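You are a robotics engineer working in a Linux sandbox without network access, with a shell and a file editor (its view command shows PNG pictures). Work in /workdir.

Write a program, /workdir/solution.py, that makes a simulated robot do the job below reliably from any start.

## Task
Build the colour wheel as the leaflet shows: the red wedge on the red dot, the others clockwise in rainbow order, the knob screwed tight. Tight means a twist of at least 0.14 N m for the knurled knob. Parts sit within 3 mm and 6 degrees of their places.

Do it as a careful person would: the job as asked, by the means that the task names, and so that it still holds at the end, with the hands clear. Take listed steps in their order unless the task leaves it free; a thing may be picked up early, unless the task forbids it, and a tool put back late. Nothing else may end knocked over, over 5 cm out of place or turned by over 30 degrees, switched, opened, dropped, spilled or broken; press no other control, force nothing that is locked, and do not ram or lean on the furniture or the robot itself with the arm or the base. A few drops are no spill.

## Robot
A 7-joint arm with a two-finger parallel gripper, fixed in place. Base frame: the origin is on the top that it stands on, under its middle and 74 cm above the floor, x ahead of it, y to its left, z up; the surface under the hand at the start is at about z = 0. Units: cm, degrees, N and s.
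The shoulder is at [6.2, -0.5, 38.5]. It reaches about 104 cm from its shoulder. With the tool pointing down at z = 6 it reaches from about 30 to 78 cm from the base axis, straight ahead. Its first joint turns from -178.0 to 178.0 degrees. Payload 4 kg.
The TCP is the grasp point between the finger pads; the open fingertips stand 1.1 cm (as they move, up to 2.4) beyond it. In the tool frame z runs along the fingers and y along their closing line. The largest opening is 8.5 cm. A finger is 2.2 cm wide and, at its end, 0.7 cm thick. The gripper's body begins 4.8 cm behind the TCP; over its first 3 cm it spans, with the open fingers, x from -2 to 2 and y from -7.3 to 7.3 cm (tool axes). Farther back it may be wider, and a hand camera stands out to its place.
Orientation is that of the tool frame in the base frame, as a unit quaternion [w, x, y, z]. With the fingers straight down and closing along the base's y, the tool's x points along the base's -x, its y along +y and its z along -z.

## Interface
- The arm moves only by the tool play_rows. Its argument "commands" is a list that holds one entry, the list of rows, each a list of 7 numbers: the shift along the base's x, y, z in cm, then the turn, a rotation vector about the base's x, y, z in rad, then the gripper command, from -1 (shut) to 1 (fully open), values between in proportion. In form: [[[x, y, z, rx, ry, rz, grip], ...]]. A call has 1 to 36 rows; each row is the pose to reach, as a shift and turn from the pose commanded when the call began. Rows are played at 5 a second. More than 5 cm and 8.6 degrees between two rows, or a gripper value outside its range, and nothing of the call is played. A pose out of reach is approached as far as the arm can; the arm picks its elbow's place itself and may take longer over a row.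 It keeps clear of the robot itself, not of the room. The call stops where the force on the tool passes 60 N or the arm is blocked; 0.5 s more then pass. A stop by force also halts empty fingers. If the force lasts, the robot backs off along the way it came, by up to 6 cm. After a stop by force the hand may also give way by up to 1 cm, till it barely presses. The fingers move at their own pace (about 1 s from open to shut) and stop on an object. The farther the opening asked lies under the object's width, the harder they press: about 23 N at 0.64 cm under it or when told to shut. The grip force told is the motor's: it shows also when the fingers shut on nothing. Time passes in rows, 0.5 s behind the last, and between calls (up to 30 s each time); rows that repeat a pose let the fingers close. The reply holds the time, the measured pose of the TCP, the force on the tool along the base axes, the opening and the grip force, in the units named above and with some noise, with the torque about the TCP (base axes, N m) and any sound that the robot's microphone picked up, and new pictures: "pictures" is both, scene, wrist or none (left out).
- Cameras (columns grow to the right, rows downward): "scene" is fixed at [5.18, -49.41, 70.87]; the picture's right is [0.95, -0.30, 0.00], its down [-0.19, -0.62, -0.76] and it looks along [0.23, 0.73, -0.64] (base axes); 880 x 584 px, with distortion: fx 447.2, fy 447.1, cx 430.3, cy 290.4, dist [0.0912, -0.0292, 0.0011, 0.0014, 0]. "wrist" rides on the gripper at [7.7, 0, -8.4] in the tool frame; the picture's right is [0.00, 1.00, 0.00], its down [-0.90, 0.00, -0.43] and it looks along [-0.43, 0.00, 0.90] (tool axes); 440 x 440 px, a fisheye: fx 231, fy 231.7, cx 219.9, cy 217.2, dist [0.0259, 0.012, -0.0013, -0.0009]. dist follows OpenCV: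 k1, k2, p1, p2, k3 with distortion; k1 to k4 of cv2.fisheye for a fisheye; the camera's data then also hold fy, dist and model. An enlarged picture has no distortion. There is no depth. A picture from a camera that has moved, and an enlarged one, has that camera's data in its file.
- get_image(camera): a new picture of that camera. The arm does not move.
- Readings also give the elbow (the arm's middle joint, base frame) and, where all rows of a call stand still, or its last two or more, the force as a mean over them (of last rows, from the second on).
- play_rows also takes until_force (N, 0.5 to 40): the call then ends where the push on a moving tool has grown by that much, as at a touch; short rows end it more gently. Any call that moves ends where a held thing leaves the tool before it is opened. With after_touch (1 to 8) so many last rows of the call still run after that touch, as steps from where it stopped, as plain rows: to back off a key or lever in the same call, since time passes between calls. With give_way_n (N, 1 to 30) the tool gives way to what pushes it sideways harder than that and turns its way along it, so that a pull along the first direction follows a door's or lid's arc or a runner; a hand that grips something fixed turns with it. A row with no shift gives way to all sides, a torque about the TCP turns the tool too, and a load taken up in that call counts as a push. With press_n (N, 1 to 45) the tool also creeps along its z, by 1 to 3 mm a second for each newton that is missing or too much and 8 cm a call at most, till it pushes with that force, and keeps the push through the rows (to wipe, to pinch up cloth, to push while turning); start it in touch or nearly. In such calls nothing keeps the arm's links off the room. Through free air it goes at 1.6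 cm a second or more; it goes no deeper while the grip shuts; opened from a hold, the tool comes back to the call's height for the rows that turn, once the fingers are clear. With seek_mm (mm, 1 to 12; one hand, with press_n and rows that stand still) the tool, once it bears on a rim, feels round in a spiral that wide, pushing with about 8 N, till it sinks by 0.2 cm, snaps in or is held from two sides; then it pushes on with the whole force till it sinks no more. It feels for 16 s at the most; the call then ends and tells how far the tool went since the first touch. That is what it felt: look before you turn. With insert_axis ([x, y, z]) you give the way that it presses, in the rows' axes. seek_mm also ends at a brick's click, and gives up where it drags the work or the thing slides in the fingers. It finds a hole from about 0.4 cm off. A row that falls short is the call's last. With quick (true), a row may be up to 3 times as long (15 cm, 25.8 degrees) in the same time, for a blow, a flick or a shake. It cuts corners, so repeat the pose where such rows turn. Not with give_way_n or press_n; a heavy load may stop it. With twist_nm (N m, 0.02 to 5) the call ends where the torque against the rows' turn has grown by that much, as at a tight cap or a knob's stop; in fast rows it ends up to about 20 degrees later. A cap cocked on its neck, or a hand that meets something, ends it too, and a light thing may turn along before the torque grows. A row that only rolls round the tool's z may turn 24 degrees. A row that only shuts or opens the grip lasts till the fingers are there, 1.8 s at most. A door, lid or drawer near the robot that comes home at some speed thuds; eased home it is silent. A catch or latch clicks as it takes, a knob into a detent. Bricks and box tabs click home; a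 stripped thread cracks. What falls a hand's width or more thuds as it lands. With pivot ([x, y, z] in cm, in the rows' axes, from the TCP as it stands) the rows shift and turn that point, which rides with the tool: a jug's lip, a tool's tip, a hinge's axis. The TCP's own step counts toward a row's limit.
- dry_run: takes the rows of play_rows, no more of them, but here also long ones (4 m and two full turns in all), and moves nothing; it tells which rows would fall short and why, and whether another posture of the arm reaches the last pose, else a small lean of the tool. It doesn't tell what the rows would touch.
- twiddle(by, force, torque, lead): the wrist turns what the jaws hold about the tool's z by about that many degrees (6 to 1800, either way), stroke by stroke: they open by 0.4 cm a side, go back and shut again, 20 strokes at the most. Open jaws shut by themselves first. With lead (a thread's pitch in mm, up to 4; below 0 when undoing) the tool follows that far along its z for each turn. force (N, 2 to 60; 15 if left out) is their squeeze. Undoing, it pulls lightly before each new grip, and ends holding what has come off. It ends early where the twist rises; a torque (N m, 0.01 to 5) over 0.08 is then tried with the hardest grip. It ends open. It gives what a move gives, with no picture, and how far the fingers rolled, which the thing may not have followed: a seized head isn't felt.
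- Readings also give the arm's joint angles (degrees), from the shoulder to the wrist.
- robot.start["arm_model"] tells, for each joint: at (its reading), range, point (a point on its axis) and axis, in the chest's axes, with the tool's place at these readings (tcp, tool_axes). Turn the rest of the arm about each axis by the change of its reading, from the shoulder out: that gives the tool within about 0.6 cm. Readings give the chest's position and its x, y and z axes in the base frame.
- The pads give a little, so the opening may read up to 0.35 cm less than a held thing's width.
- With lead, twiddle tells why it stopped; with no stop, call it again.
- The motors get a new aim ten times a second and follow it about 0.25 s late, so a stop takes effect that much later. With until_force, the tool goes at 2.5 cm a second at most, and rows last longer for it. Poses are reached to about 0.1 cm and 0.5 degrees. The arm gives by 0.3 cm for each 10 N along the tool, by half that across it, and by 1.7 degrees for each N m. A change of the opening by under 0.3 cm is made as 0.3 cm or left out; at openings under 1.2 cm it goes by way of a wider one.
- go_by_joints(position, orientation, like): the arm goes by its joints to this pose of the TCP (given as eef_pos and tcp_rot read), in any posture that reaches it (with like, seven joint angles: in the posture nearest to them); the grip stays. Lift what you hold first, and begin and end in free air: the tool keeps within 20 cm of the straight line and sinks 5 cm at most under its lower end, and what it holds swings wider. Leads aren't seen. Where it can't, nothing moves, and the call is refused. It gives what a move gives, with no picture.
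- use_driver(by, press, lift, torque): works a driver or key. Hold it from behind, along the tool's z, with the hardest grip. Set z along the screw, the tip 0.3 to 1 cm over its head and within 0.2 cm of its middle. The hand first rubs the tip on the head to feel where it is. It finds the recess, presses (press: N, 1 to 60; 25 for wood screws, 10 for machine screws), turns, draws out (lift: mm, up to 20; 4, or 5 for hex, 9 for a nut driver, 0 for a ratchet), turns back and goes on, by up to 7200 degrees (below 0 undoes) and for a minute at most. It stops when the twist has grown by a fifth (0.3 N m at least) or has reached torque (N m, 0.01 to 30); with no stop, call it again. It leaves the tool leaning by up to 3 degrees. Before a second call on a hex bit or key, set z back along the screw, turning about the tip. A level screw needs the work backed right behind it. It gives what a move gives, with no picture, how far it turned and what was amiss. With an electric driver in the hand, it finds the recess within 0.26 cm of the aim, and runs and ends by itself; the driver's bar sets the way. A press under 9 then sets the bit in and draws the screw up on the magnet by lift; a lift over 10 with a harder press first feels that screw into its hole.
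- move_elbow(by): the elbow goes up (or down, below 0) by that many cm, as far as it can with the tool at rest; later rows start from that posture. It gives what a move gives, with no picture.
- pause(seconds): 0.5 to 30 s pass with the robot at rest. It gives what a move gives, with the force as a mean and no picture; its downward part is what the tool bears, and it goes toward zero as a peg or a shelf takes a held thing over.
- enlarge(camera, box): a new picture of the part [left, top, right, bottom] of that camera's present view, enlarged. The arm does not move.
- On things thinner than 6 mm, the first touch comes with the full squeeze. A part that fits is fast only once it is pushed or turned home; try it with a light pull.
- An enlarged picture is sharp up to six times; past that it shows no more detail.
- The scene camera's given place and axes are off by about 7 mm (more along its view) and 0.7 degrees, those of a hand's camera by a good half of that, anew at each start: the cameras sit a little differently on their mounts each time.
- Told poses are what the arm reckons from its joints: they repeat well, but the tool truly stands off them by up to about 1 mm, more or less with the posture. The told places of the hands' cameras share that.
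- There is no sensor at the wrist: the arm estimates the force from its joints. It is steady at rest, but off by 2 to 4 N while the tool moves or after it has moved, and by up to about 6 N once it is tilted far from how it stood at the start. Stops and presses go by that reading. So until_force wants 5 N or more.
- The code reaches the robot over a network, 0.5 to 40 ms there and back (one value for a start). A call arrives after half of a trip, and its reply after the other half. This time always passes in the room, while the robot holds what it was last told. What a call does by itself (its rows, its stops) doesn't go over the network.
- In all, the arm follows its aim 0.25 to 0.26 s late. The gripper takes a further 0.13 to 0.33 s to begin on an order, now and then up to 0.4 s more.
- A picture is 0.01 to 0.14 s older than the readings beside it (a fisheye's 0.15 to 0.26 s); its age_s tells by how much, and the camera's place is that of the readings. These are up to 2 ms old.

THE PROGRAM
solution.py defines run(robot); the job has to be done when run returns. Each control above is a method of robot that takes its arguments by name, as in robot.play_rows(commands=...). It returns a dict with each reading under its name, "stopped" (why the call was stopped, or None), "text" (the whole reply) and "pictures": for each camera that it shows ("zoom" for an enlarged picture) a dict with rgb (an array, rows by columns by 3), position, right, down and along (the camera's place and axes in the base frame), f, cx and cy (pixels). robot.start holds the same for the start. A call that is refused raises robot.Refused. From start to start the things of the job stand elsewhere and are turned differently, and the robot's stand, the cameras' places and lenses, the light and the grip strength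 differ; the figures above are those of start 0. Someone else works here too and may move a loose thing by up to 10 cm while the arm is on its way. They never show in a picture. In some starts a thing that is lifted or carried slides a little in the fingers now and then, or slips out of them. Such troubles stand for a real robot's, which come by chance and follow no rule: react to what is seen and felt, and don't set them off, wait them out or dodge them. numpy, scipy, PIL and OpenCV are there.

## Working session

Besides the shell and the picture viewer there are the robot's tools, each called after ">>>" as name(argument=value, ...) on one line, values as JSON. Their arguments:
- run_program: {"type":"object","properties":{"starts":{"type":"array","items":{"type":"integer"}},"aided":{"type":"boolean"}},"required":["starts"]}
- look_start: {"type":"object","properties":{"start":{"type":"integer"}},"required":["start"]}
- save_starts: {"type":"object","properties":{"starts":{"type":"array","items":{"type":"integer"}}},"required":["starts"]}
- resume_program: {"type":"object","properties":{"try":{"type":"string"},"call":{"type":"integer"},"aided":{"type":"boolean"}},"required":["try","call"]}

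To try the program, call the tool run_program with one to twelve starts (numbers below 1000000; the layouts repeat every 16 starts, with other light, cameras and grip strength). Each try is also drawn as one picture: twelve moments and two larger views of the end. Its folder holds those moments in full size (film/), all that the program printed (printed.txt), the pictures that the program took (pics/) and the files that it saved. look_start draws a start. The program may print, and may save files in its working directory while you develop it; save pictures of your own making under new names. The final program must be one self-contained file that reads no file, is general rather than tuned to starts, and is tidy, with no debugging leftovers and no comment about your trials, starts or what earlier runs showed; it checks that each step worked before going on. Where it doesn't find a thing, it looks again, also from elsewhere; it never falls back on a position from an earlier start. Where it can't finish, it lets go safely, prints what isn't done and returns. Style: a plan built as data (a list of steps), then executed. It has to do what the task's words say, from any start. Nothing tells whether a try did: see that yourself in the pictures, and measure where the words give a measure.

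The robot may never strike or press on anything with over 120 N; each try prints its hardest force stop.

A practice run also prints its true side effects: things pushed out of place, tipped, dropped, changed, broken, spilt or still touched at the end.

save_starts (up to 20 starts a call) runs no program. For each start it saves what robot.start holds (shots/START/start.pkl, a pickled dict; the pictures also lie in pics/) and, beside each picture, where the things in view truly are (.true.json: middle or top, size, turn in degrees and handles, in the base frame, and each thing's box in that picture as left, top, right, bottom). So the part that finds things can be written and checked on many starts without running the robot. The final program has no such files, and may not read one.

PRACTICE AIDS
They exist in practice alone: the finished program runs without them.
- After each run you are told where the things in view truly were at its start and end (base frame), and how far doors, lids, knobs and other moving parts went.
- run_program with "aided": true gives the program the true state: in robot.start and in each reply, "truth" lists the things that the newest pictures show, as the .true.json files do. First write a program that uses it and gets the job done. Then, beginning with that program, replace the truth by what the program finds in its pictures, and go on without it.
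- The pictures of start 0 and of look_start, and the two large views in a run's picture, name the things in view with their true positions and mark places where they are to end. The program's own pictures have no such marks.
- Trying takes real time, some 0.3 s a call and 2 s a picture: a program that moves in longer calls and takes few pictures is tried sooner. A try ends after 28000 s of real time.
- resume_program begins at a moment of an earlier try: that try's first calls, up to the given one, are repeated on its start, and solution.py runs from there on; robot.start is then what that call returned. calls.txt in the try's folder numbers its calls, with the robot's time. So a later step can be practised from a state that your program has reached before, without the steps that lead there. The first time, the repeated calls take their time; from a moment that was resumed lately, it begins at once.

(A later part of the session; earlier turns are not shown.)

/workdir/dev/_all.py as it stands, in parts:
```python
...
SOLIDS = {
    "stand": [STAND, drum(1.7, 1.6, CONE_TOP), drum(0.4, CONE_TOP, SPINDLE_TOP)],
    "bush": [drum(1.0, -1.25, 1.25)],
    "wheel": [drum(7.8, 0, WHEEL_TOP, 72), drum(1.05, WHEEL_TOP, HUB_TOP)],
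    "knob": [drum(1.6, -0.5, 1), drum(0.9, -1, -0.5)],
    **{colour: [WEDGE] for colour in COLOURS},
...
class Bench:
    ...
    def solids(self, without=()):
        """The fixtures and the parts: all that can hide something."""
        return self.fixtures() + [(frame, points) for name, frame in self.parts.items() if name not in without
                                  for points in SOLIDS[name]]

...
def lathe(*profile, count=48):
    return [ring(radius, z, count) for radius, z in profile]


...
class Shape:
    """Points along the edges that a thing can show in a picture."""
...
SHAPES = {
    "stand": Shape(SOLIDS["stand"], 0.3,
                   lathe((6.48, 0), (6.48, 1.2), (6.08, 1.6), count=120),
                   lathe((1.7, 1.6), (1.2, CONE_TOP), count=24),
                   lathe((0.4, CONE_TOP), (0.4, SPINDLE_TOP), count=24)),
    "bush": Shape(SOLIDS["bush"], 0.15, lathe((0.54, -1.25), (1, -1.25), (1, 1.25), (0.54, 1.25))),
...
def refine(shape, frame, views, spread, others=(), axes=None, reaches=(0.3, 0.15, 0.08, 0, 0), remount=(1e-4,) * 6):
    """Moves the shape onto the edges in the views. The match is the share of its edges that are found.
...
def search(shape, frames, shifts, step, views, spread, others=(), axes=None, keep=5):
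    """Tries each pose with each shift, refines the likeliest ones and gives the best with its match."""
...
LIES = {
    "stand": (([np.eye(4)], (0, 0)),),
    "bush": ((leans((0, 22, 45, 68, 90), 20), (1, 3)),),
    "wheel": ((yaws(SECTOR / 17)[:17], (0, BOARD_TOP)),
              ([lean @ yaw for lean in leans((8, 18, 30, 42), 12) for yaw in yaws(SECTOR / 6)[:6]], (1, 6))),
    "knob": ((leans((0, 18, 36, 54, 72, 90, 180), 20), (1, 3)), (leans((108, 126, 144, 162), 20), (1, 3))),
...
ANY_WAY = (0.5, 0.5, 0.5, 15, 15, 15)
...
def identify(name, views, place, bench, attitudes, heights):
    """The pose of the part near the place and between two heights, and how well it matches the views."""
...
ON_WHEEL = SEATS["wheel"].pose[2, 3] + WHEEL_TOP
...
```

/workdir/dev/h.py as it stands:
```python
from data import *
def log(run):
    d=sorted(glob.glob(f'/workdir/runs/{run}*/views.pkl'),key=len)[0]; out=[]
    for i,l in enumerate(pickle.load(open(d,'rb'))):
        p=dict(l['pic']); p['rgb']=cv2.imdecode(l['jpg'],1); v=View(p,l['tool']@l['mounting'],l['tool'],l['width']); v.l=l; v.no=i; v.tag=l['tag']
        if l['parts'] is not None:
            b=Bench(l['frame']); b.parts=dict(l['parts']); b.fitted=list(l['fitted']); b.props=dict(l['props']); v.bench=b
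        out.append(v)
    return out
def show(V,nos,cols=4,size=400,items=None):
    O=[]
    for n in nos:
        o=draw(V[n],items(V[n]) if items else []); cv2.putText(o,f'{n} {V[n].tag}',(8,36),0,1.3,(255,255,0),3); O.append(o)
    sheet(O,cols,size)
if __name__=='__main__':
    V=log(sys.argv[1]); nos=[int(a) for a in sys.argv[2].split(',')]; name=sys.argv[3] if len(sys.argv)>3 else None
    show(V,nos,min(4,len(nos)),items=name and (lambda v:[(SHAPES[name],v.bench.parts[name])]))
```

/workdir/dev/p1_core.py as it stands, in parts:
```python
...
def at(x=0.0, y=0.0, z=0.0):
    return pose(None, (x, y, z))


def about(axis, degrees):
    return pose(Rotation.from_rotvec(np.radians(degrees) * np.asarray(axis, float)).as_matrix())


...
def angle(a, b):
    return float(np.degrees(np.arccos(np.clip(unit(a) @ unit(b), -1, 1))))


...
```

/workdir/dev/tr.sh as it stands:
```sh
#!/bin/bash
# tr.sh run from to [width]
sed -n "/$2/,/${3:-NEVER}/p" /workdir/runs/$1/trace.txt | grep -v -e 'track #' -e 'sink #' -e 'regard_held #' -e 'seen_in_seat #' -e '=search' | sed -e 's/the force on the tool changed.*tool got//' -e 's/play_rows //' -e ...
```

```bash
cd /workdir/dev; ./tr.sh 022_start106 'STEP put the knob' NEVER 175 | head -120
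```

```text
   741  STEP put the knob on the spindle #363
   741  examine #363 knob [ 62.85 -21.45   2.32]
   753   =identify knob v[86, 87] m0.69 [ 62.57 -21.28   2.3 ] t0.7 y-1.7 err[-0.03  0.12  0.1 ] T0 dy0.0 
   753  =choose_grasp knob goals12 z9.9 c0.0+0.7 w3.2 o5.0 pitch0 roll0 tilt0 q[-21.  54.   0.  69.  -0.  57. -71.] 
   753  pick #367 knob
   760   =track [ 62.59 -21.29   2.2 ] t0.1 y-1.7 err[-0.01  0.11 -0.  ] T0 dy0.0 
   776   #378 {} -> stopped in row 17: the held thing left the tool; the commanded pose is now the measured one | p [ 62.65 -21.28  14.69] F [1.2, -0.7, -0.7] w 0.0 q [-21.  5
   777   !! the part slipped from the fingers
   777  recover #379 
   777  STEP put the knob on the spindle #379
   777  examine #379 wheel [ 39.43 -25.71   5.56]
   786   =identify wheel v[89, 90] m0.67 [ 39.45 -25.72   5.57] t0.3 y-146.0 err[0.05 0.09 0.07] T0 dy-0.0 
   786   =track [ 39.46 -25.72   5.57] t0.3 y-146.0 err[0.05 0.09 0.07] T0 dy-0.0 
   786  =seen_in_seat False err[-12.85  -5.4    8.92] T180 dy0.0 
   786  overlook #384 [ 62.64 -21.27   2.2 ]
   794  =identify knob v[91, 92] m0.59 [ 52.48 -20.09   0.59] t9.2 y2.6 err[ 0.18  0.21 -0.41] T180 dy0.0 
   794  =identify knob v[91, 92] m0.00 [ 43.33 -20.44   0.74] t6.2 y0.1 err[-8.97 -0.14 -0.26] T180 dy0.0 
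   794  =identify knob v[91, 92] m0.00 [ 54.33 -30.79   3.11] t75.0 y1.8 err[  2.03 -10.49   2.11] T180 dy0.0 
   794  examine #388 knob [ 52.48 -20.09   0.59]
   804   =identify knob v[93, 94] m0.60 [ 52.27 -20.2    0.57] t0.6 y-2.9 err[-0.03  0.1  -0.43] T180 dy0.0 
   804  =choose_grasp knob goals12 z9.9 c1.0+0.7 w3.2 o5.0 pitch0 roll0 tilt1 q[-24.  43.   0.  94.   0.  42.  -9.] 
   804  pick #392 knob
   807   =track [ 52.3  -20.13   0.57] t0.6 y-2.9 err[ 0.    0.17 -0.43] T180 dy0.0 
   824  =pick w3.19 
   825   =refine steady m0.61 d[-0.01 -0.03 -0.01] r[-0.02 -0.43  0.04] 
   825  =regard_held [ 39.44 -25.71  12.84] t0.4 y-26.1 err[-0.06  0.09 -0.46] T179 dy0.0 
   825  =track [ 39.4  -25.72   5.6 ] t0.2 y-146.1 err[0.   0.08 0.1 ] T0 dy-0.1 
   840  =sink False short[ 0.01 -0.01 -0.63] 
   842   =refine steady m0.63 d[ 0.    0.   -0.01] r[ 0.03 -0.3   0.01] 
   842  =regard_held [ 39.43 -25.74  12.79] t0.2 y-26.1 err[-0.07  0.16 -0.41] T180 dy0.0 
   842  =track [ 39.42 -25.69   5.56] t0.1 y-146.1 err[0.02 0.11 0.06] T0 dy-0.1 
   856  =sink False short[-0.04  0.02 -0.65] 
   859   =refine steady m0.63 d[ 0.01 -0.   -0.  ] r[-0.01  0.04  0.02] 
   859  =regard_held [ 39.38 -25.7   12.77] t0.2 y-26.0 err[-0.02  0.1  -0.43] T180 dy0.0 
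   859  =track [ 39.44 -25.69   5.58] t0.1 y-146.0 err[0.04 0.11 0.08] T0 dy-0.0 
   872  =sink False short[-0.    0.   -0.59] 
   874   =refine steady m0.62 d[0. 0. 0.] r[0.01 0.06 0.03] 
   874  =regard_held [ 39.42 -25.68  12.8 ] t0.1 y-26.1 err[-0.08  0.12 -0.4 ] T180 dy0.0 (3s)
   874  =track [ 39.45 -25.7    5.56] t0.1 y-146.1 err[0.06 0.1  0.06] T0 dy-0.1 
   889  =sink False short[-0.02  0.02 -0.63] 
   891  recover #453 
   891   set_down #453 knob
   901    #456 {uf6} -> stopped in row 16:  | p [ 51.8  -11.99   2.92] F [0.2, -0.3, 2.5] w 3.17 q [-14.  55.   0. 102.   0.  23. -12.]  {}
   908  STEP put the knob on the spindle #459
   908  examine #459 wheel [ 39.45 -25.7    5.56]
   915   =identify wheel v[104, 105] m0.65 [ 39.37 -25.73   5.54] t0.4 y-146.2 err[-0.03  0.08  0.04] T0 dy-0.2 
   915   =track [ 39.37 -25.73   5.54] t0.4 y-146.2 err[-0.03  0.08  0.04] T0 dy-0.2 
   915  =seen_in_seat False err[-12.63 -13.6    8.89] T180 dy0.0 
   915  overlook #464 [ 51.86 -11.99   2.2 ]
   923  =identify knob v[106, 107] m0.53 [ 51.89 -11.93   0.48] t9.3 y-0.2 err[-0.11  0.17 -0.52] T180 dy0.0 
   923  =identify knob v[106, 107] m0.31 [ 37.86 -18.06   3.11] t101.0 y9.1 err[-14.14  -5.96   2.11] T180 dy0.0 
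   923  =identify knob v[106, 107] m0.00 [ 53.65 -23.19   3.27] t66.8 y0.6 err[  1.65 -11.09   2.27] T180 dy0.0 
   923  examine #468 knob [ 51.89 -11.93   0.48]
   933   =identify knob v[108, 109] m0.59 [ 51.83 -12.04   0.55] t0.4 y-0.1 err[-0.17  0.06 -0.45] T180 dy0.0 
   933  =choose_grasp knob goals12 z9.9 c1.0+0.8 w3.2 o5.0 pitch0 roll0 tilt0 q[-14.  41.   0. 100.   1.  39. -46.] 
   933  pick #472 knob
   940   =track [ 51.91 -12.02   0.55] t0.4 y-0.1 err[-0.09  0.08 -0.45] T180 dy0.0 
   956  =pick w3.19 
   958   =refine steady m0.64 d[-0.03 -0.03 -0.02] r[ 0.1  -0.51  0.04] 
   958  =regard_held [ 39.32 -25.62  12.79] t0.6 y-25.9 err[ 0.02  0.18 -0.41] T180 dy0.0 (3s)
   958  =track [ 39.36 -25.67   5.58] t0.4 y-145.8 err[-0.04  0.14  0.08] T0 dy0.2 
   973  =sink False short[-0.01  0.04 -0.61] 
   975   =refine steady m0.64 d[ 0.    0.   -0.01] r[ 0.03 -0.11  0.03] 
   975  =regard_held [ 39.39 -25.61  12.75] t0.3 y-25.8 err[-0.01  0.09 -0.45] T180 dy0.0 
   975  =track [ 39.47 -25.69   5.58] t0.3 y-146.2 err[0.07 0.11 0.08] T0 dy-0.2 
   990  =sink False short[-0.02 -0.03 -0.63] 
   992   =refine steady m0.64 d[ 0.01 -0.   -0.01] r[-0.03  0.03  0.05] 
   992  =regard_held [ 39.48 -25.63  12.77] t0.3 y-26.3 err[-0.02  0.17 -0.43] T180 dy0.0 (3s)
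   992  =track [ 39.45 -25.68   5.59] t0.4 y-146.2 err[0.06 0.12 0.09] T0 dy-0.2 
  1007  =sink False short[-0.01 -0.02 -0.62] 
  1010   =refine steady m0.64 d[ 0.    0.01 -0.01] r[-0.01 -0.19  0.03] 
  1010  =regard_held [ 39.55 -25.7   12.75] t0.3 y-26.3 err[-0.05  0.1  -0.45] T180 dy0.0 (3s)
  1010  =track [ 39.49 -25.72   5.57] t0.4 y-146.2 err[0.1  0.08 0.07] T0 dy-0.2 
  1024   #534 {uf6} -> stopped in row 4:  | p [ 39.48 -25.68  11.97] F [-1.3, 0.5, -1.5] w 3.19 q [-36.  40.   1. 111.   0.  28. -49.]  {}
  1024  =sink True short[-0.01  0.   -0.15] 
  1029  =seen_in_seat False err[0.02 0.09 0.82] T180 dy0.0 
  1029  recover #538 
  1029  STEP put the knob on the spindle #538
  1029  examine #538 wheel [ 39.49 -25.72   5.57]
  1034   =identify wheel v[120, 121] m0.66 [ 39.47 -25.72   5.57] t0.3 y-146.1 err[0.07 0.08 0.07] T0 dy-0.1 
  1034   =track [ 39.47 -25.72   5.57] t0.3 y-146.1 err[0.07 0.09 0.07] T0 dy-0.1 
  1034  =seen_in_seat False err[-0.03  0.1   0.82] T180 dy0.0 
  1034  overlook #542 [ 39.49 -25.7    2.2 ]
  1040  =identify knob v[122, 123] m0.00 [ 43.89 -24.9    1.  ] t0.0 y0.0 err[ 4.39  0.9  -8.1 ] T180 dy0.0 
  1040  =identify knob v[122, 123] m0.28 [ 37.48 -16.96   2.9 ] t69.0 y0.1 err[-2.02  8.84 -6.2 ] T180 dy0.0 
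  1040  =identify knob v[122, 123] m0.00 [ 52.35 -27.66   3.35] t72.5 y1.8 err[12.85 -1.86 -5.75] T180 dy0.0 
  1040  examine #546 knob [ 39.49 -25.7    9.78]
  1050   =identify knob v[124, 125] m0.00 [ 39.4  -25.72   8.65] t0.4 y-1.8 err[-0.1   0.08 -0.45] T180 dy0.0 
  1050   =identify knob v[124, 125] m0.00 [ 39.39 -25.72   9.12] t179.6 y4.7 err[-0.11  0.08  0.02] T180 dy0.0 
  1050  overlook #550 [ 39.49 -25.7    2.2 ]
  1058  examine #554 knob [ 43.29 -25.5    2.2 ]
  1064   =identify knob v[128, 129] m0.00 [ 42.69 -24.     1.57] t0.0 y0.0 err[ 3.19  1.8  -7.53] T180 dy0.0 
  1064   =identify knob v[128, 129] m0.00 [ 43.59 -25.8    1.29] t108.0 y0.0 err[ 4.09  0.   -7.81] T180 dy0.0 
  1064  examine #558 knob [ 36.09 -16.7    2.2 ]
  1070   =identify knob v[130, 131] m0.03 [ 37.06 -16.24   2.95] t72.8 y15.4 err[-2.44  9.56 -6.15] T180 dy0.0 
  1070   =identify knob v[130, 131] m0.05 [ 36.82 -15.86   2.78] t102.6 y23.3 err[-2.68  9.94 -6.32] T180 dy0.0 
  1070  examine #562 knob [ 27.19 -24.3    2.2 ]
  1082   =identify knob v[132, 133] m0.26 [ 25.53 -24.93   2.49] t77.9 y-2.5 err[-13.97   0.87  -6.61] T180 dy0.0 
  1082   =identify knob v[132, 133] m0.18 [ 26.42 -23.66   1.58] t106.9 y179.7 err[-13.08   2.14  -7.52] T180 dy0.0 
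  1082  overlook #566 [ 39.85 -28.95   2.19]
  1091  examine #570 knob [ 43.65 -29.75   2.19]
  1097   =identify knob v[136, 137] m0.00 [ 44.43 -29.2    1.42] t61.5 y23.2 err[ 4.93 -3.4  -7.68] T180 dy0.0 
  1097   =identify knob v[136, 137] m0.00 [ 43.74 -29.21   1.27] t118.9 y88.0 err[ 4.24 -3.41 -7.83] T180 dy0.0 
  1097  examine #574 knob [ 38.25 -17.55   2.19]
  1106   =identify knob v[138, 139] m0.02 [ 39.19 -17.9    1.27] t1.2 y-0.1 err[-0.31  7.9  -7.83] T180 dy0.0 
  1106   =identify knob v[138, 139] m0.06 [ 36.82 -17.12   1.17] t109.9 y24.1 err[-2.68  8.68 -7.93] T180 dy0.0 
  1106  examine #578 knob [ 50.45 -21.95   2.19]
  1114   =identify knob v[140, 141] m0.24 [ 51.69 -23.07   3.19] t66.4 y-0.1 err[12.19  2.73 -5.91] T180 dy0.0 
  1114   =identify knob v[140, 141] m0.20 [ 52.3  -22.75   3.03] t113.6 y178.9 err[12.8   3.05 -6.07] T180 dy0.0 (3s)
  1114  overlook #582 [28.85 -9.95  2.19]
  1124  examine #586 knob [ 39.55 -26.35   8.35]
  1130   =identify knob v[144, 145] m0.00 [ 39.4  -25.71   8.66] t0.0 y-3.0 err[-0.1   0.09 -0.44] T180 dy0.0 
  1130   =identify knob v[144, 145] m0.33 [ 39.41 -25.7   10.04] t158.5 y-136.3 err[-0.09  0.1   0.94] T180 dy0.0 
  1130  examine #590 knob [ 38.75 -17.35   2.19]
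  1138   =identify knob v[146, 147] m0.00 [ 40.27 -18.55   1.  ] t72.2 y-12.8 err[ 0.77  7.25 -8.1 ] T180 dy0.0 
  1138   =identify knob v[146, 147] m0.02 [ 39.36 -17.93   3.  ] t108.6 y0.6 err[-0.14  7.87 -6.1 ] T180 dy0.0 
  1138  examine #594 knob [ 51.35 -23.15   2.19]
  1146   =identify knob v[148, 149] m0.24 [ 52.95 -22.91   1.55] t99.5 y-113.7 err[13.45  2.89 -7.55] T180 dy0.0 
  1146   =identify knob v[148, 149] m0.29 [ 53.02 -23.6    1.48] t91.6 y-92.6 err[13.52  2.2  -7.62] T180 dy0.0 
  1146  examine #598 knob [ 42.25 -29.35   2.19]
```

View /workdir/runs/022_start106/film.png

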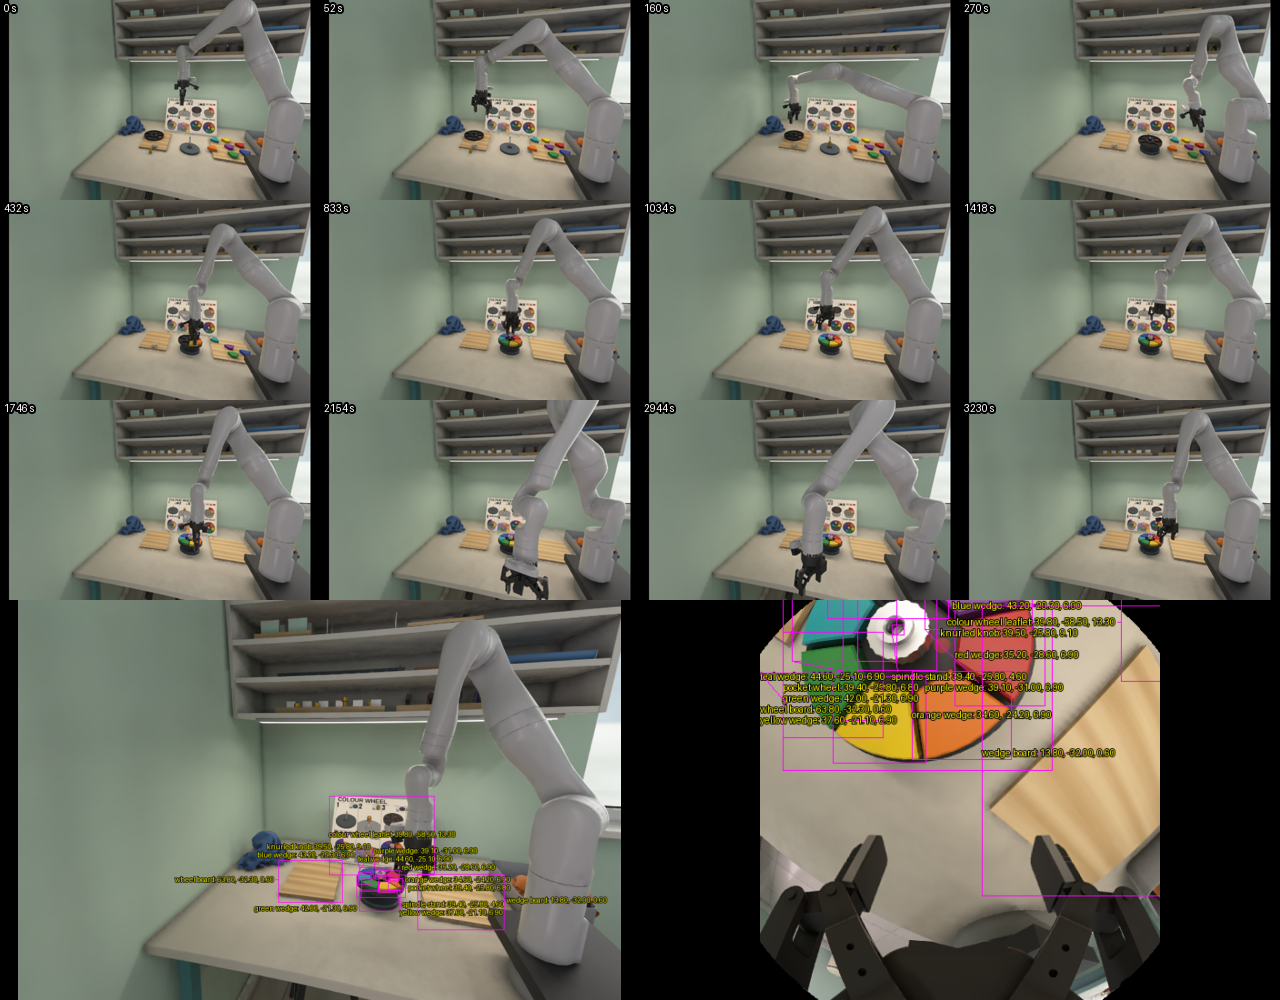

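```bash
cd /workdir/dev; python3 h.py 022_start106 86,87,93,94,108,109,124,125; ./tr.sh 022_start100 'STEP put the knob' 'STEP screw' 160 | tail -42; ./tr.sh 022_start203 'STEP check the wedges' 'STEP put the knob' 160; grep -A3 'seen_in_seat #.* green' ../runs/022_start203/trace.txt | cut -c1-150
```

```text
   796  =choose_grasp knob goals12 z9.8 c7.0+1.6 w3.2 o5.0 pitch70 roll0 tilt23 q[46. 69.  0. 40. 20. 82. 29.] 
   796  pick #384 knob
   801   =track [60.16 37.5   1.68] t90.2 y-7.7 err[-0.04  0.    0.08] T90 dy0.0 
   818  =pick w3.16 
   829   =refine steady m0.81 d[0.   0.05 0.03] r[-0.01 -0.44  0.05] 
   829  =regard_held [45.75 14.06 13.52] t0.5 y-93.5 err[-0.05  0.06  0.02] T1 dy0.0 
   829  =track [45.7  14.13  5.36] t0.2 y-93.6 err[ 0.   -0.07 -0.14] T0 dy0.4 
   843   #408 {uf6} -> stopped in row 9:  | p [44.31 15.1  10.75] F [-0.4, 0.6, 3.5] w 3.16 q [ 67.  71.   2. 119. -96. -67. -11.]  {}
   843  =sink False short[-0.06  0.02  0.26] 
   846   =refine steady m0.81 d[-0.03 -0.    0.02] r[-0.15  0.2  -0.32] 
   846  =regard_held [45.73 14.12 13.61] t0.2 y-93.6 err[-0.07  0.02  0.01] T1 dy0.0 (3s)
   846  =track [45.65 14.06  5.35] t0.2 y-93.3 err[-0.05 -0.03 -0.15] T0 dy0.7 
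   860   #420 {uf6} -> stopped in row 10:  | p [44.28 15.07 10.75] F [-1.0, 1.7, 0.5] w 3.16 q [ 67.  71.   1. 120. -96. -68. -12.]  {}
   860  =sink False short[-0.03  0.05  0.23] 
   862   =refine steady m0.81 d[-0.02  0.    0.02] r[-0.12  0.25 -0.32] 
   862  =regard_held [45.65 14.03 13.5 ] t0.6 y-93.1 err[-0.05  0.03  0.  ] T1 dy0.0 
   862  =track [45.63 14.07  5.34] t0.2 y-94.0 err[-0.06 -0.03 -0.16] T0 dy0.0 
   876   #432 {uf6} -> stopped in row 10:  | p [44.21 15.05 10.8 ] F [0.0, 2.7, 1.6] w 3.16 q [ 67.  71.   2. 120. -95. -67. -12.]  {}
   885   #433 {'press_n': 8, 'seek_mm': 4, 'insert_axis': [0, 0, -1]} ->  | p [44.08 15.99 10.7 ] F [-6.9, -1.1, 10.5] w 3.16 q [  67.   71.    1.  116. -100.  
   885   t: 884.6
eef_pos: [44.08, 15.99, 10.7]
tcp_rot: [0.174, 0.777, -0.254, 0.549]
wrist_force: [-6.9, -1.1, 10.5]
mean force: [0.37, 1.68, 8.77]
wrist_torque: [-0.26, 0.57, -0.41]
grip_width: 3.16
finger_force: 32.2
joint angles: [67.0, 70.7, 1.0, 116.2, -99.8, -68.1, -7.5]
elbow: [22.01, 36.38, 52.4]
joints allow a turn about the tool's z of: [230.0, -180.0]
the tool went since the first touch: [-0.14, 0.94, -0.06]
chest position: [-0.0, -0.01, 38.49]
chest axes: [[1.0, 0.0, 0.0001], [0.0, 1.0, 0.0], [-0.0001, 0.0, 1.0]]
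   885  =sink True short[-0.19  0.98  0.15] 
   890  =seen_in_seat False err[ 0.15 -0.93 -0.21] T0 dy0.0 
   890  recover #437 
   890  STEP put the knob on the spindle #437
   890  examine #437 wheel [45.63 14.07  5.34]
   901   =identify wheel v[100, 101] m0.68 [45.52 14.97  5.49] t0.5 y-93.5 err[ 0.01 -0.04 -0.01] T0 dy0.5 
   901   =track [45.51 14.97  5.49] t0.5 y-93.5 err[ 0.01 -0.04 -0.01] T0 dy0.5 
   901  =seen_in_seat True err[-0.01 -0.06 -0.06] T0 dy0.0 
   901  STEP screw the knob tight #442
   644  STEP check the wedges #318
   644  examine #318 wheel [21.55 44.41  5.58]
   651   =identify wheel v[70, 71] m0.62 [21.58 44.48  5.52] t0.4 y-179.7 err[0.17 0.17 0.02] T0 dy0.3 
   651   =track [21.58 44.48  5.51] t0.4 y-179.7 err[0.17 0.17 0.01] T0 dy0.3 
   651  =seen_in_seat True err[ 0.12  0.05 -0.01] T0 dy-0.7 
   651  =seen_in_seat True err[0.04 0.08 0.02] T0 dy-0.2 
   651  =seen_in_seat True err[0.19 0.1  0.04] T0 dy-0.6 
   651  =seen_in_seat False err[0.1  0.13 0.05] T0 dy1.0 
   651  =seen_in_seat True err[0.22 0.16 0.02] T0 dy0.6 
   651  =seen_in_seat True err[ 0.14  0.16 -0.  ] T0 dy1.1 
   651  =seen_in_seat True err[ 0.18  0.03 -0.02] T0 dy0.7 
   651  examine #322 wheel [21.58 44.48  5.51]
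   662   =identify wheel v[72, 73] m0.63 [21.56 44.35  5.5 ] t0.2 y-179.8 err[ 0.16  0.05 -0.  ] T0 dy0.2 
   662   =track [21.56 44.35  5.5 ] t0.2 y-179.8 err[ 0.16  0.05 -0.  ] T0 dy0.2 
   662  =seen_in_seat True err[ 0.09 -0.    0.02] T0 dy0.9 
   662  recover #326 
   662  STEP check the wedges #326
   662  examine #326 wheel [21.56 44.35  5.5 ]
   670   =identify wheel v[74, 75] m0.62 [21.52 44.37  5.54] t0.4 y-179.7 err[0.11 0.07 0.04] T0 dy0.3 
   670   =track [21.52 44.37  5.54] t0.4 y-179.7 err[0.11 0.07 0.04] T0 dy0.3 
   670  =seen_in_seat True err[ 0.06 -0.06  0.  ] T0 dy-0.7 
   670  =seen_in_seat True err[-0.02 -0.02  0.02] T0 dy-0.2 
   670  =seen_in_seat True err[ 0.14 -0.01  0.05] T0 dy-0.6 
   670  =seen_in_seat True err[0.04 0.02 0.07] T0 dy1.0 
   670  =seen_in_seat True err[0.16 0.05 0.07] T0 dy0.5 
   670  =seen_in_seat True err[0.08 0.05 0.04] T0 dy1.1 
   670  =seen_in_seat True err[ 0.12 -0.07  0.01] T0 dy0.7 
   670  STEP put the knob on the spindle #330
  1056  STEP check the wedges again #440
  1056  examine #440 wheel [21.48 44.47  5.51]
  1063   =identify wheel v[87, 88] m0.57 [21.49 44.4   5.54] t0.4 y-179.8 err[0.09 0.   0.04] T0 dy0.2 
  1063   =track [21.49 44.4   5.54] t0.4 y-179.8 err[ 0.08 -0.    0.04] T0 dy0.2 
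  1063  =seen_in_seat True err[ 0.03 -0.02  0.01] T0 dy-0.8 
  1063  =seen_in_seat True err[0.06 0.02 0.01] T0 dy-0.3 
  1063  =seen_in_seat True err[ 0.12 -0.08  0.04] T0 dy0.3 
  1063  =seen_in_seat True err[0.02 0.05 0.06] T0 dy0.9 
  1063  =seen_in_seat True err[ 0.13 -0.02  0.07] T0 dy0.5 
  1063  =seen_in_seat True err[ 0.05 -0.02  0.05] T0 dy1.0 
  1063  =seen_in_seat True err[ 0.09 -0.04  0.03] T0 dy0.6 
  1063  real 746 cpu 146
   471  seen_in_seat #225 green
   471   =search v[51] m0.53 d[ 0.07 -0.03  0.1 ] r[0.34 1.19 0.34] 
   471  =seen_in_seat True err[ 0.   -0.07  0.07] T1 dy0.7 
   471  STEP put the teal wedge in its pocket #225
--
   651  seen_in_seat #322 green
   651   =search v[70, 71] m0.55 d[0.05 0.03 0.36] r[ 2.47 -1.07 -0.47] 
   651  =seen_in_seat False err[0.1  0.13 0.05] T0 dy1.0 
   651  seen_in_seat #322 teal
--
   662  seen_in_seat #326 green
   662   =search v[72, 73] m0.60 d[ 0.05 -0.02  0.15] r[ 0.3  -0.39 -0.33] 
   662  =seen_in_seat True err[ 0.09 -0.    0.02] T0 dy0.9 
   662  recover #326 
--
   670  seen_in_seat #330 green
   670   =search v[74, 75] m0.60 d[ 0.06 -0.03  0.14] r[ 0.34 -0.36 -0.32] 
   670  =seen_in_seat True err[0.04 0.02 0.07] T0 dy1.0 
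   670  seen_in_seat #330 teal
--
  1063  seen_in_seat #444 green
  1063   =search v[87, 88] m0.49 d[0.02 0.03 0.09] r[ 0.36 -0.23  0.02] 
  1063  =seen_in_seat True err[0.02 0.05 0.06] T0 dy0.9 
  1063  seen_in_seat #444 teal
```

View /workdir/pics/m.png

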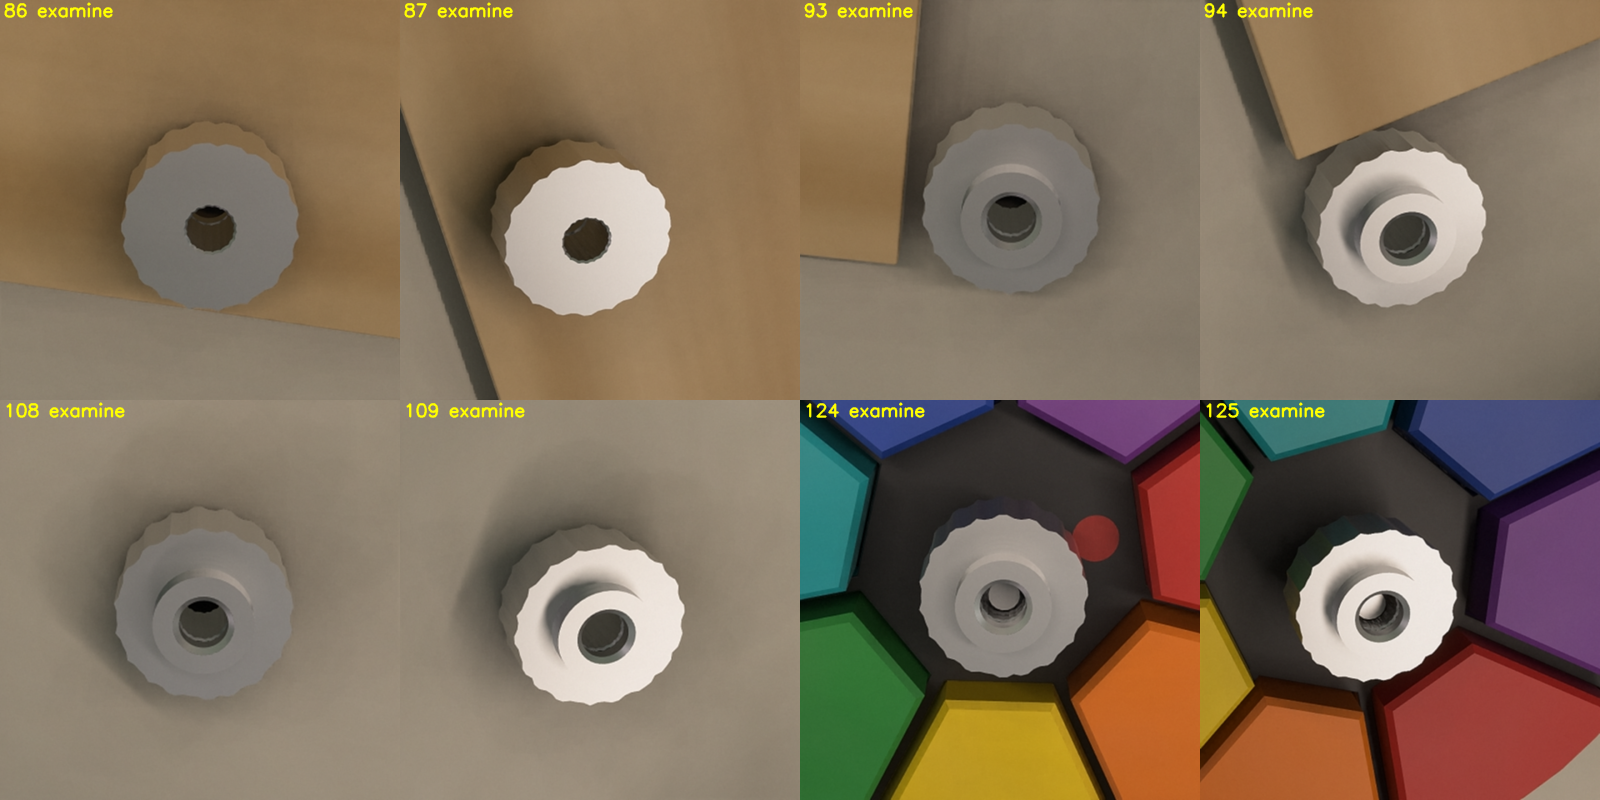

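```bash
cd /workdir/dev; cat > t29.py <<'E'
from h import *
import re,os
COLLAR=Shape(SOLIDS["knob"],0.06,lathe((0.9,-1),(0.9,-0.5),count=32))
FLIP=at(z=0.5)@about(X,180)
def cm(f,views,others):
    return refine(COLLAR,f,views,(0.05,0.05,0.05,1,1,1),others,reaches=(0.06,0)).match
for d in sorted(glob.glob('/workdir/runs/02[0-2]_*')):
    run=os.path.basename(d); V=None; seen=set()
    for l in open(d+'/trace.txt'):
        m=re.search(r'=identify knob v\[(\d+), (\d+)\] m([\d.]+) \[(.*?)\].* err\[(.*?)\] T(\d+)',l)
        if not m: continue
        e=np.array(m[5].split(),float)
        if np.linalg.norm(e)>0.9 or m[1] in seen: continue
        seen.add(m[1])
        if len(seen)>7: break
        V=V or log(run+'/..'+'/'+run) if 0 else V or log(run)
        vs=[V[int(m[1])],V[int(m[2])]]; b=vs[1].bench; p=np.array(m[4].split(),float)
        if 'knob' in b.fitted: continue
        att,h=LIES['knob'][0]
        if p[2]>6: h=(ON_WHEEL,ON_WHEEL+3.5)
        tk=b.taken; b.taken=lambda *a:False
        f,mt=identify('knob',vs,p,b,att,h); o=b.solids(['knob'])
        g=refine(SHAPES['knob'],f@FLIP,vs,ANY_WAY,o,reaches=(0.1,0,0))
        print(run[:12],vs[0].tag[:4],m[1],'T'+m[6],f'fit t{angle(f[:3,2],Z):.0f} m{mt:.2f} c{cm(f,vs,o):.2f} | flip m{g.match:.2f} c{cm(f@FLIP,vs,o):.2f} {cm(g.frame,vs,o):.2f}',flush=True)
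E
timeout 560 python3 t29.py
```

```text
020_start0 over 11 T0 fit t0 m0.67 c0.00 | flip m0.45 c0.12 0.12
020_start0 over 44 T0 fit t0 m0.67 c0.00 | flip m0.43 c0.08 0.08
020_start0 over 58 T0 fit t3 m0.48 c0.00 | flip m0.31 c0.14 0.05
020_start0 over 150 T0 fit t3 m0.61 c0.00 | flip m0.42 c0.00 0.00
020_start0 exam 152 T0 fit t0 m0.70 c0.00 | flip m0.39 c0.00 0.00
020_start1 over 11 T0 fit t9 m0.59 c0.00 | flip m0.41 c0.00 0.00
020_start1 exam 71 T0 fit t1 m0.60 c0.00 | flip m0.35 c0.00 0.00
020_start11 over 11 T49 fit t52 m0.43 c0.24 | flip m0.35 c0.22 0.24
020_start11 exam 73 T49 fit t50 m0.54 c0.59 | flip m0.33 c0.06 0.04
020_start13 over 25 T90 fit t105 m0.56 c0.55 | flip m0.53 c0.33 0.33
020_start13 exam 94 T90 fit t90 m0.60 c0.54 | flip m0.37 c0.05 0.05
020_start13 over 102 T0 fit t4 m0.56 c0.00 | flip m0.37 c0.07 0.07
020_start13 exam 104 T0 fit t0 m0.69 c0.00 | flip m0.39 c0.00 0.00
020_start2 over 11 T0 fit t2 m0.51 c0.00 | flip m0.34 c0.06 0.01
020_start2 exam 111 T0 fit t0 m0.60 c0.00 | flip m0.37 c0.03 0.03
020_start3 over 11 T0 fit t1 m0.46 c0.00 | flip m0.29 c0.17 0.17
020_start3 exam 73 T0 fit t1 m0.70 c0.00 | flip m0.38 c0.00 0.02
020_start5 over 11 T0 fit t11 m0.59 c0.00 | flip m0.37 c0.17 0.21
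020_start5 over 42 T0 fit t1 m0.76 c0.00 | flip m0.50 c0.08 0.08
020_start5 over 63 T0 fit t4 m0.68 c0.00 | flip m0.46 c0.02 0.01
020_start5 exam 127 T0 fit t1 m0.66 c0.00 | flip m0.39 c0.01 0.01
020_start8 over 8 T0 fit t9 m0.62 c0.00 | flip m0.40 c0.01 0.00
020_start8 over 41 T0 fit t0 m0.66 c0.00 | flip m0.44 c0.09 0.09
020_start8 exam 75 T0 fit t0 m0.68 c0.00 | flip m0.39 c0.01 0.01
021_start100 over 11 T23 fit t25 m0.50 c0.00 | flip m0.34 c0.15 0.15
021_start100 exam 86 T23 fit t24 m0.57 c0.00 | flip m0.35 c0.03 0.03
021_start102 over 11 T0 fit t1 m0.53 c0.00 | flip m0.34 c0.09 0.09
021_start102 over 52 T0 fit t2 m0.60 c0.00 | flip m0.43 c0.12 0.12
021_start102 exam 86 T0 fit t0 m0.58 c0.00 | flip m0.34 c0.01 0.01
021_start103 over 11 T0 fit t2 m0.58 c0.00 | flip m0.39 c0.11 0.11
021_start103 exam 98 T0 fit t0 m0.75 c0.00 | flip m0.41 c0.00 0.00
021_start105 over 11 T0 fit t16 m0.53 c0.00 | flip m0.36 c0.07 0.03
021_start105 exam 77 T0 fit t0 m0.64 c0.00 | flip m0.38 c0.00 0.00
021_start106 over 11 T0 fit t11 m0.60 c0.00 | flip m0.38 c0.10 0.10
021_start106 exam 95 T0 fit t1 m0.69 c0.00 | flip m0.39 c0.00 0.00
021_start108 over 11 T0 fit t2 m0.60 c0.00 | flip m0.41 c0.01 0.00
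021_start108 exam 83 T0 fit t1 m0.71 c0.00 | flip m0.39 c0.01 0.01
021_start110 over 11 T0 fit t14 m0.60 c0.00 | flip m0.38 c0.11 0.07
021_start110 exam 79 T0 fit t1 m0.74 c0.00 | flip m0.41 c0.00 0.00
021_start111 over 11 T0 fit t3 m0.58 c0.00 | flip m0.39 c0.11 0.12
021_start111 exam 84 T0 fit t1 m0.69 c0.00 | flip m0.37 c0.00 0.00
021_start97 over 11 T0 fit t1 m0.58 c0.00 | flip m0.39 c0.00 0.00
021_start97 exam 70 T0 fit t1 m0.70 c0.00 | flip m0.42 c0.01 0.02
021_start98 over 11 T0 fit t5 m0.57 c0.00 | flip m0.36 c0.07 0.02
021_start98 exam 85 T0 fit t0 m0.70 c0.00 | flip m0.40 c0.01 0.01
022_start100 over 11 T23 fit t27 m0.48 c0.00 | flip m0.32 c0.09 0.10
022_start100 over 18 T23 fit t27 m0.56 c0.68 | flip m0.37 c0.23 0.22
022_start100 exam 77 T23 fit t24 m0.56 c0.00 | flip m0.35 c0.03 0.03
022_start100 exam 90 T90 fit t90 m0.60 c0.55 | flip m0.38 c0.07 0.16
022_start106 over 11 T0 fit t12 m0.59 c0.00 | flip m0.37 c0.11 0.10
022_start106 over 24 T0 fit t9 m0.53 c0.00 | flip m0.32 c0.19 0.19
022_start106 exam 86 T0 fit t1 m0.69 c0.00 | flip m0.39 c0.00 0.00
022_start106 over 91 T180 fit t9 m0.59 c0.00 | flip m0.48 c0.18 0.19
022_start106 exam 93 T180 fit t0 m0.61 c0.00 | flip m0.61 c0.52 0.52
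022_start106 over 106 T180 fit t7 m0.52 c0.00 | flip m0.45 c0.28 0.32
022_start106 exam 108 T180 fit t0 m0.60 c0.00 | flip m0.57 c0.44 0.43
022_start203 exam 76 T49 fit t50 m0.54 c0.62 | flip m0.33 c0.03 0.04
022_start215 over 11 T0 fit t4 m0.54 c0.00 | flip m0.35 c0.07 0.07
022_start215 exam 84 T0 fit t0 m0.68 c0.00 | flip m0.39 c0.01 0.01
```

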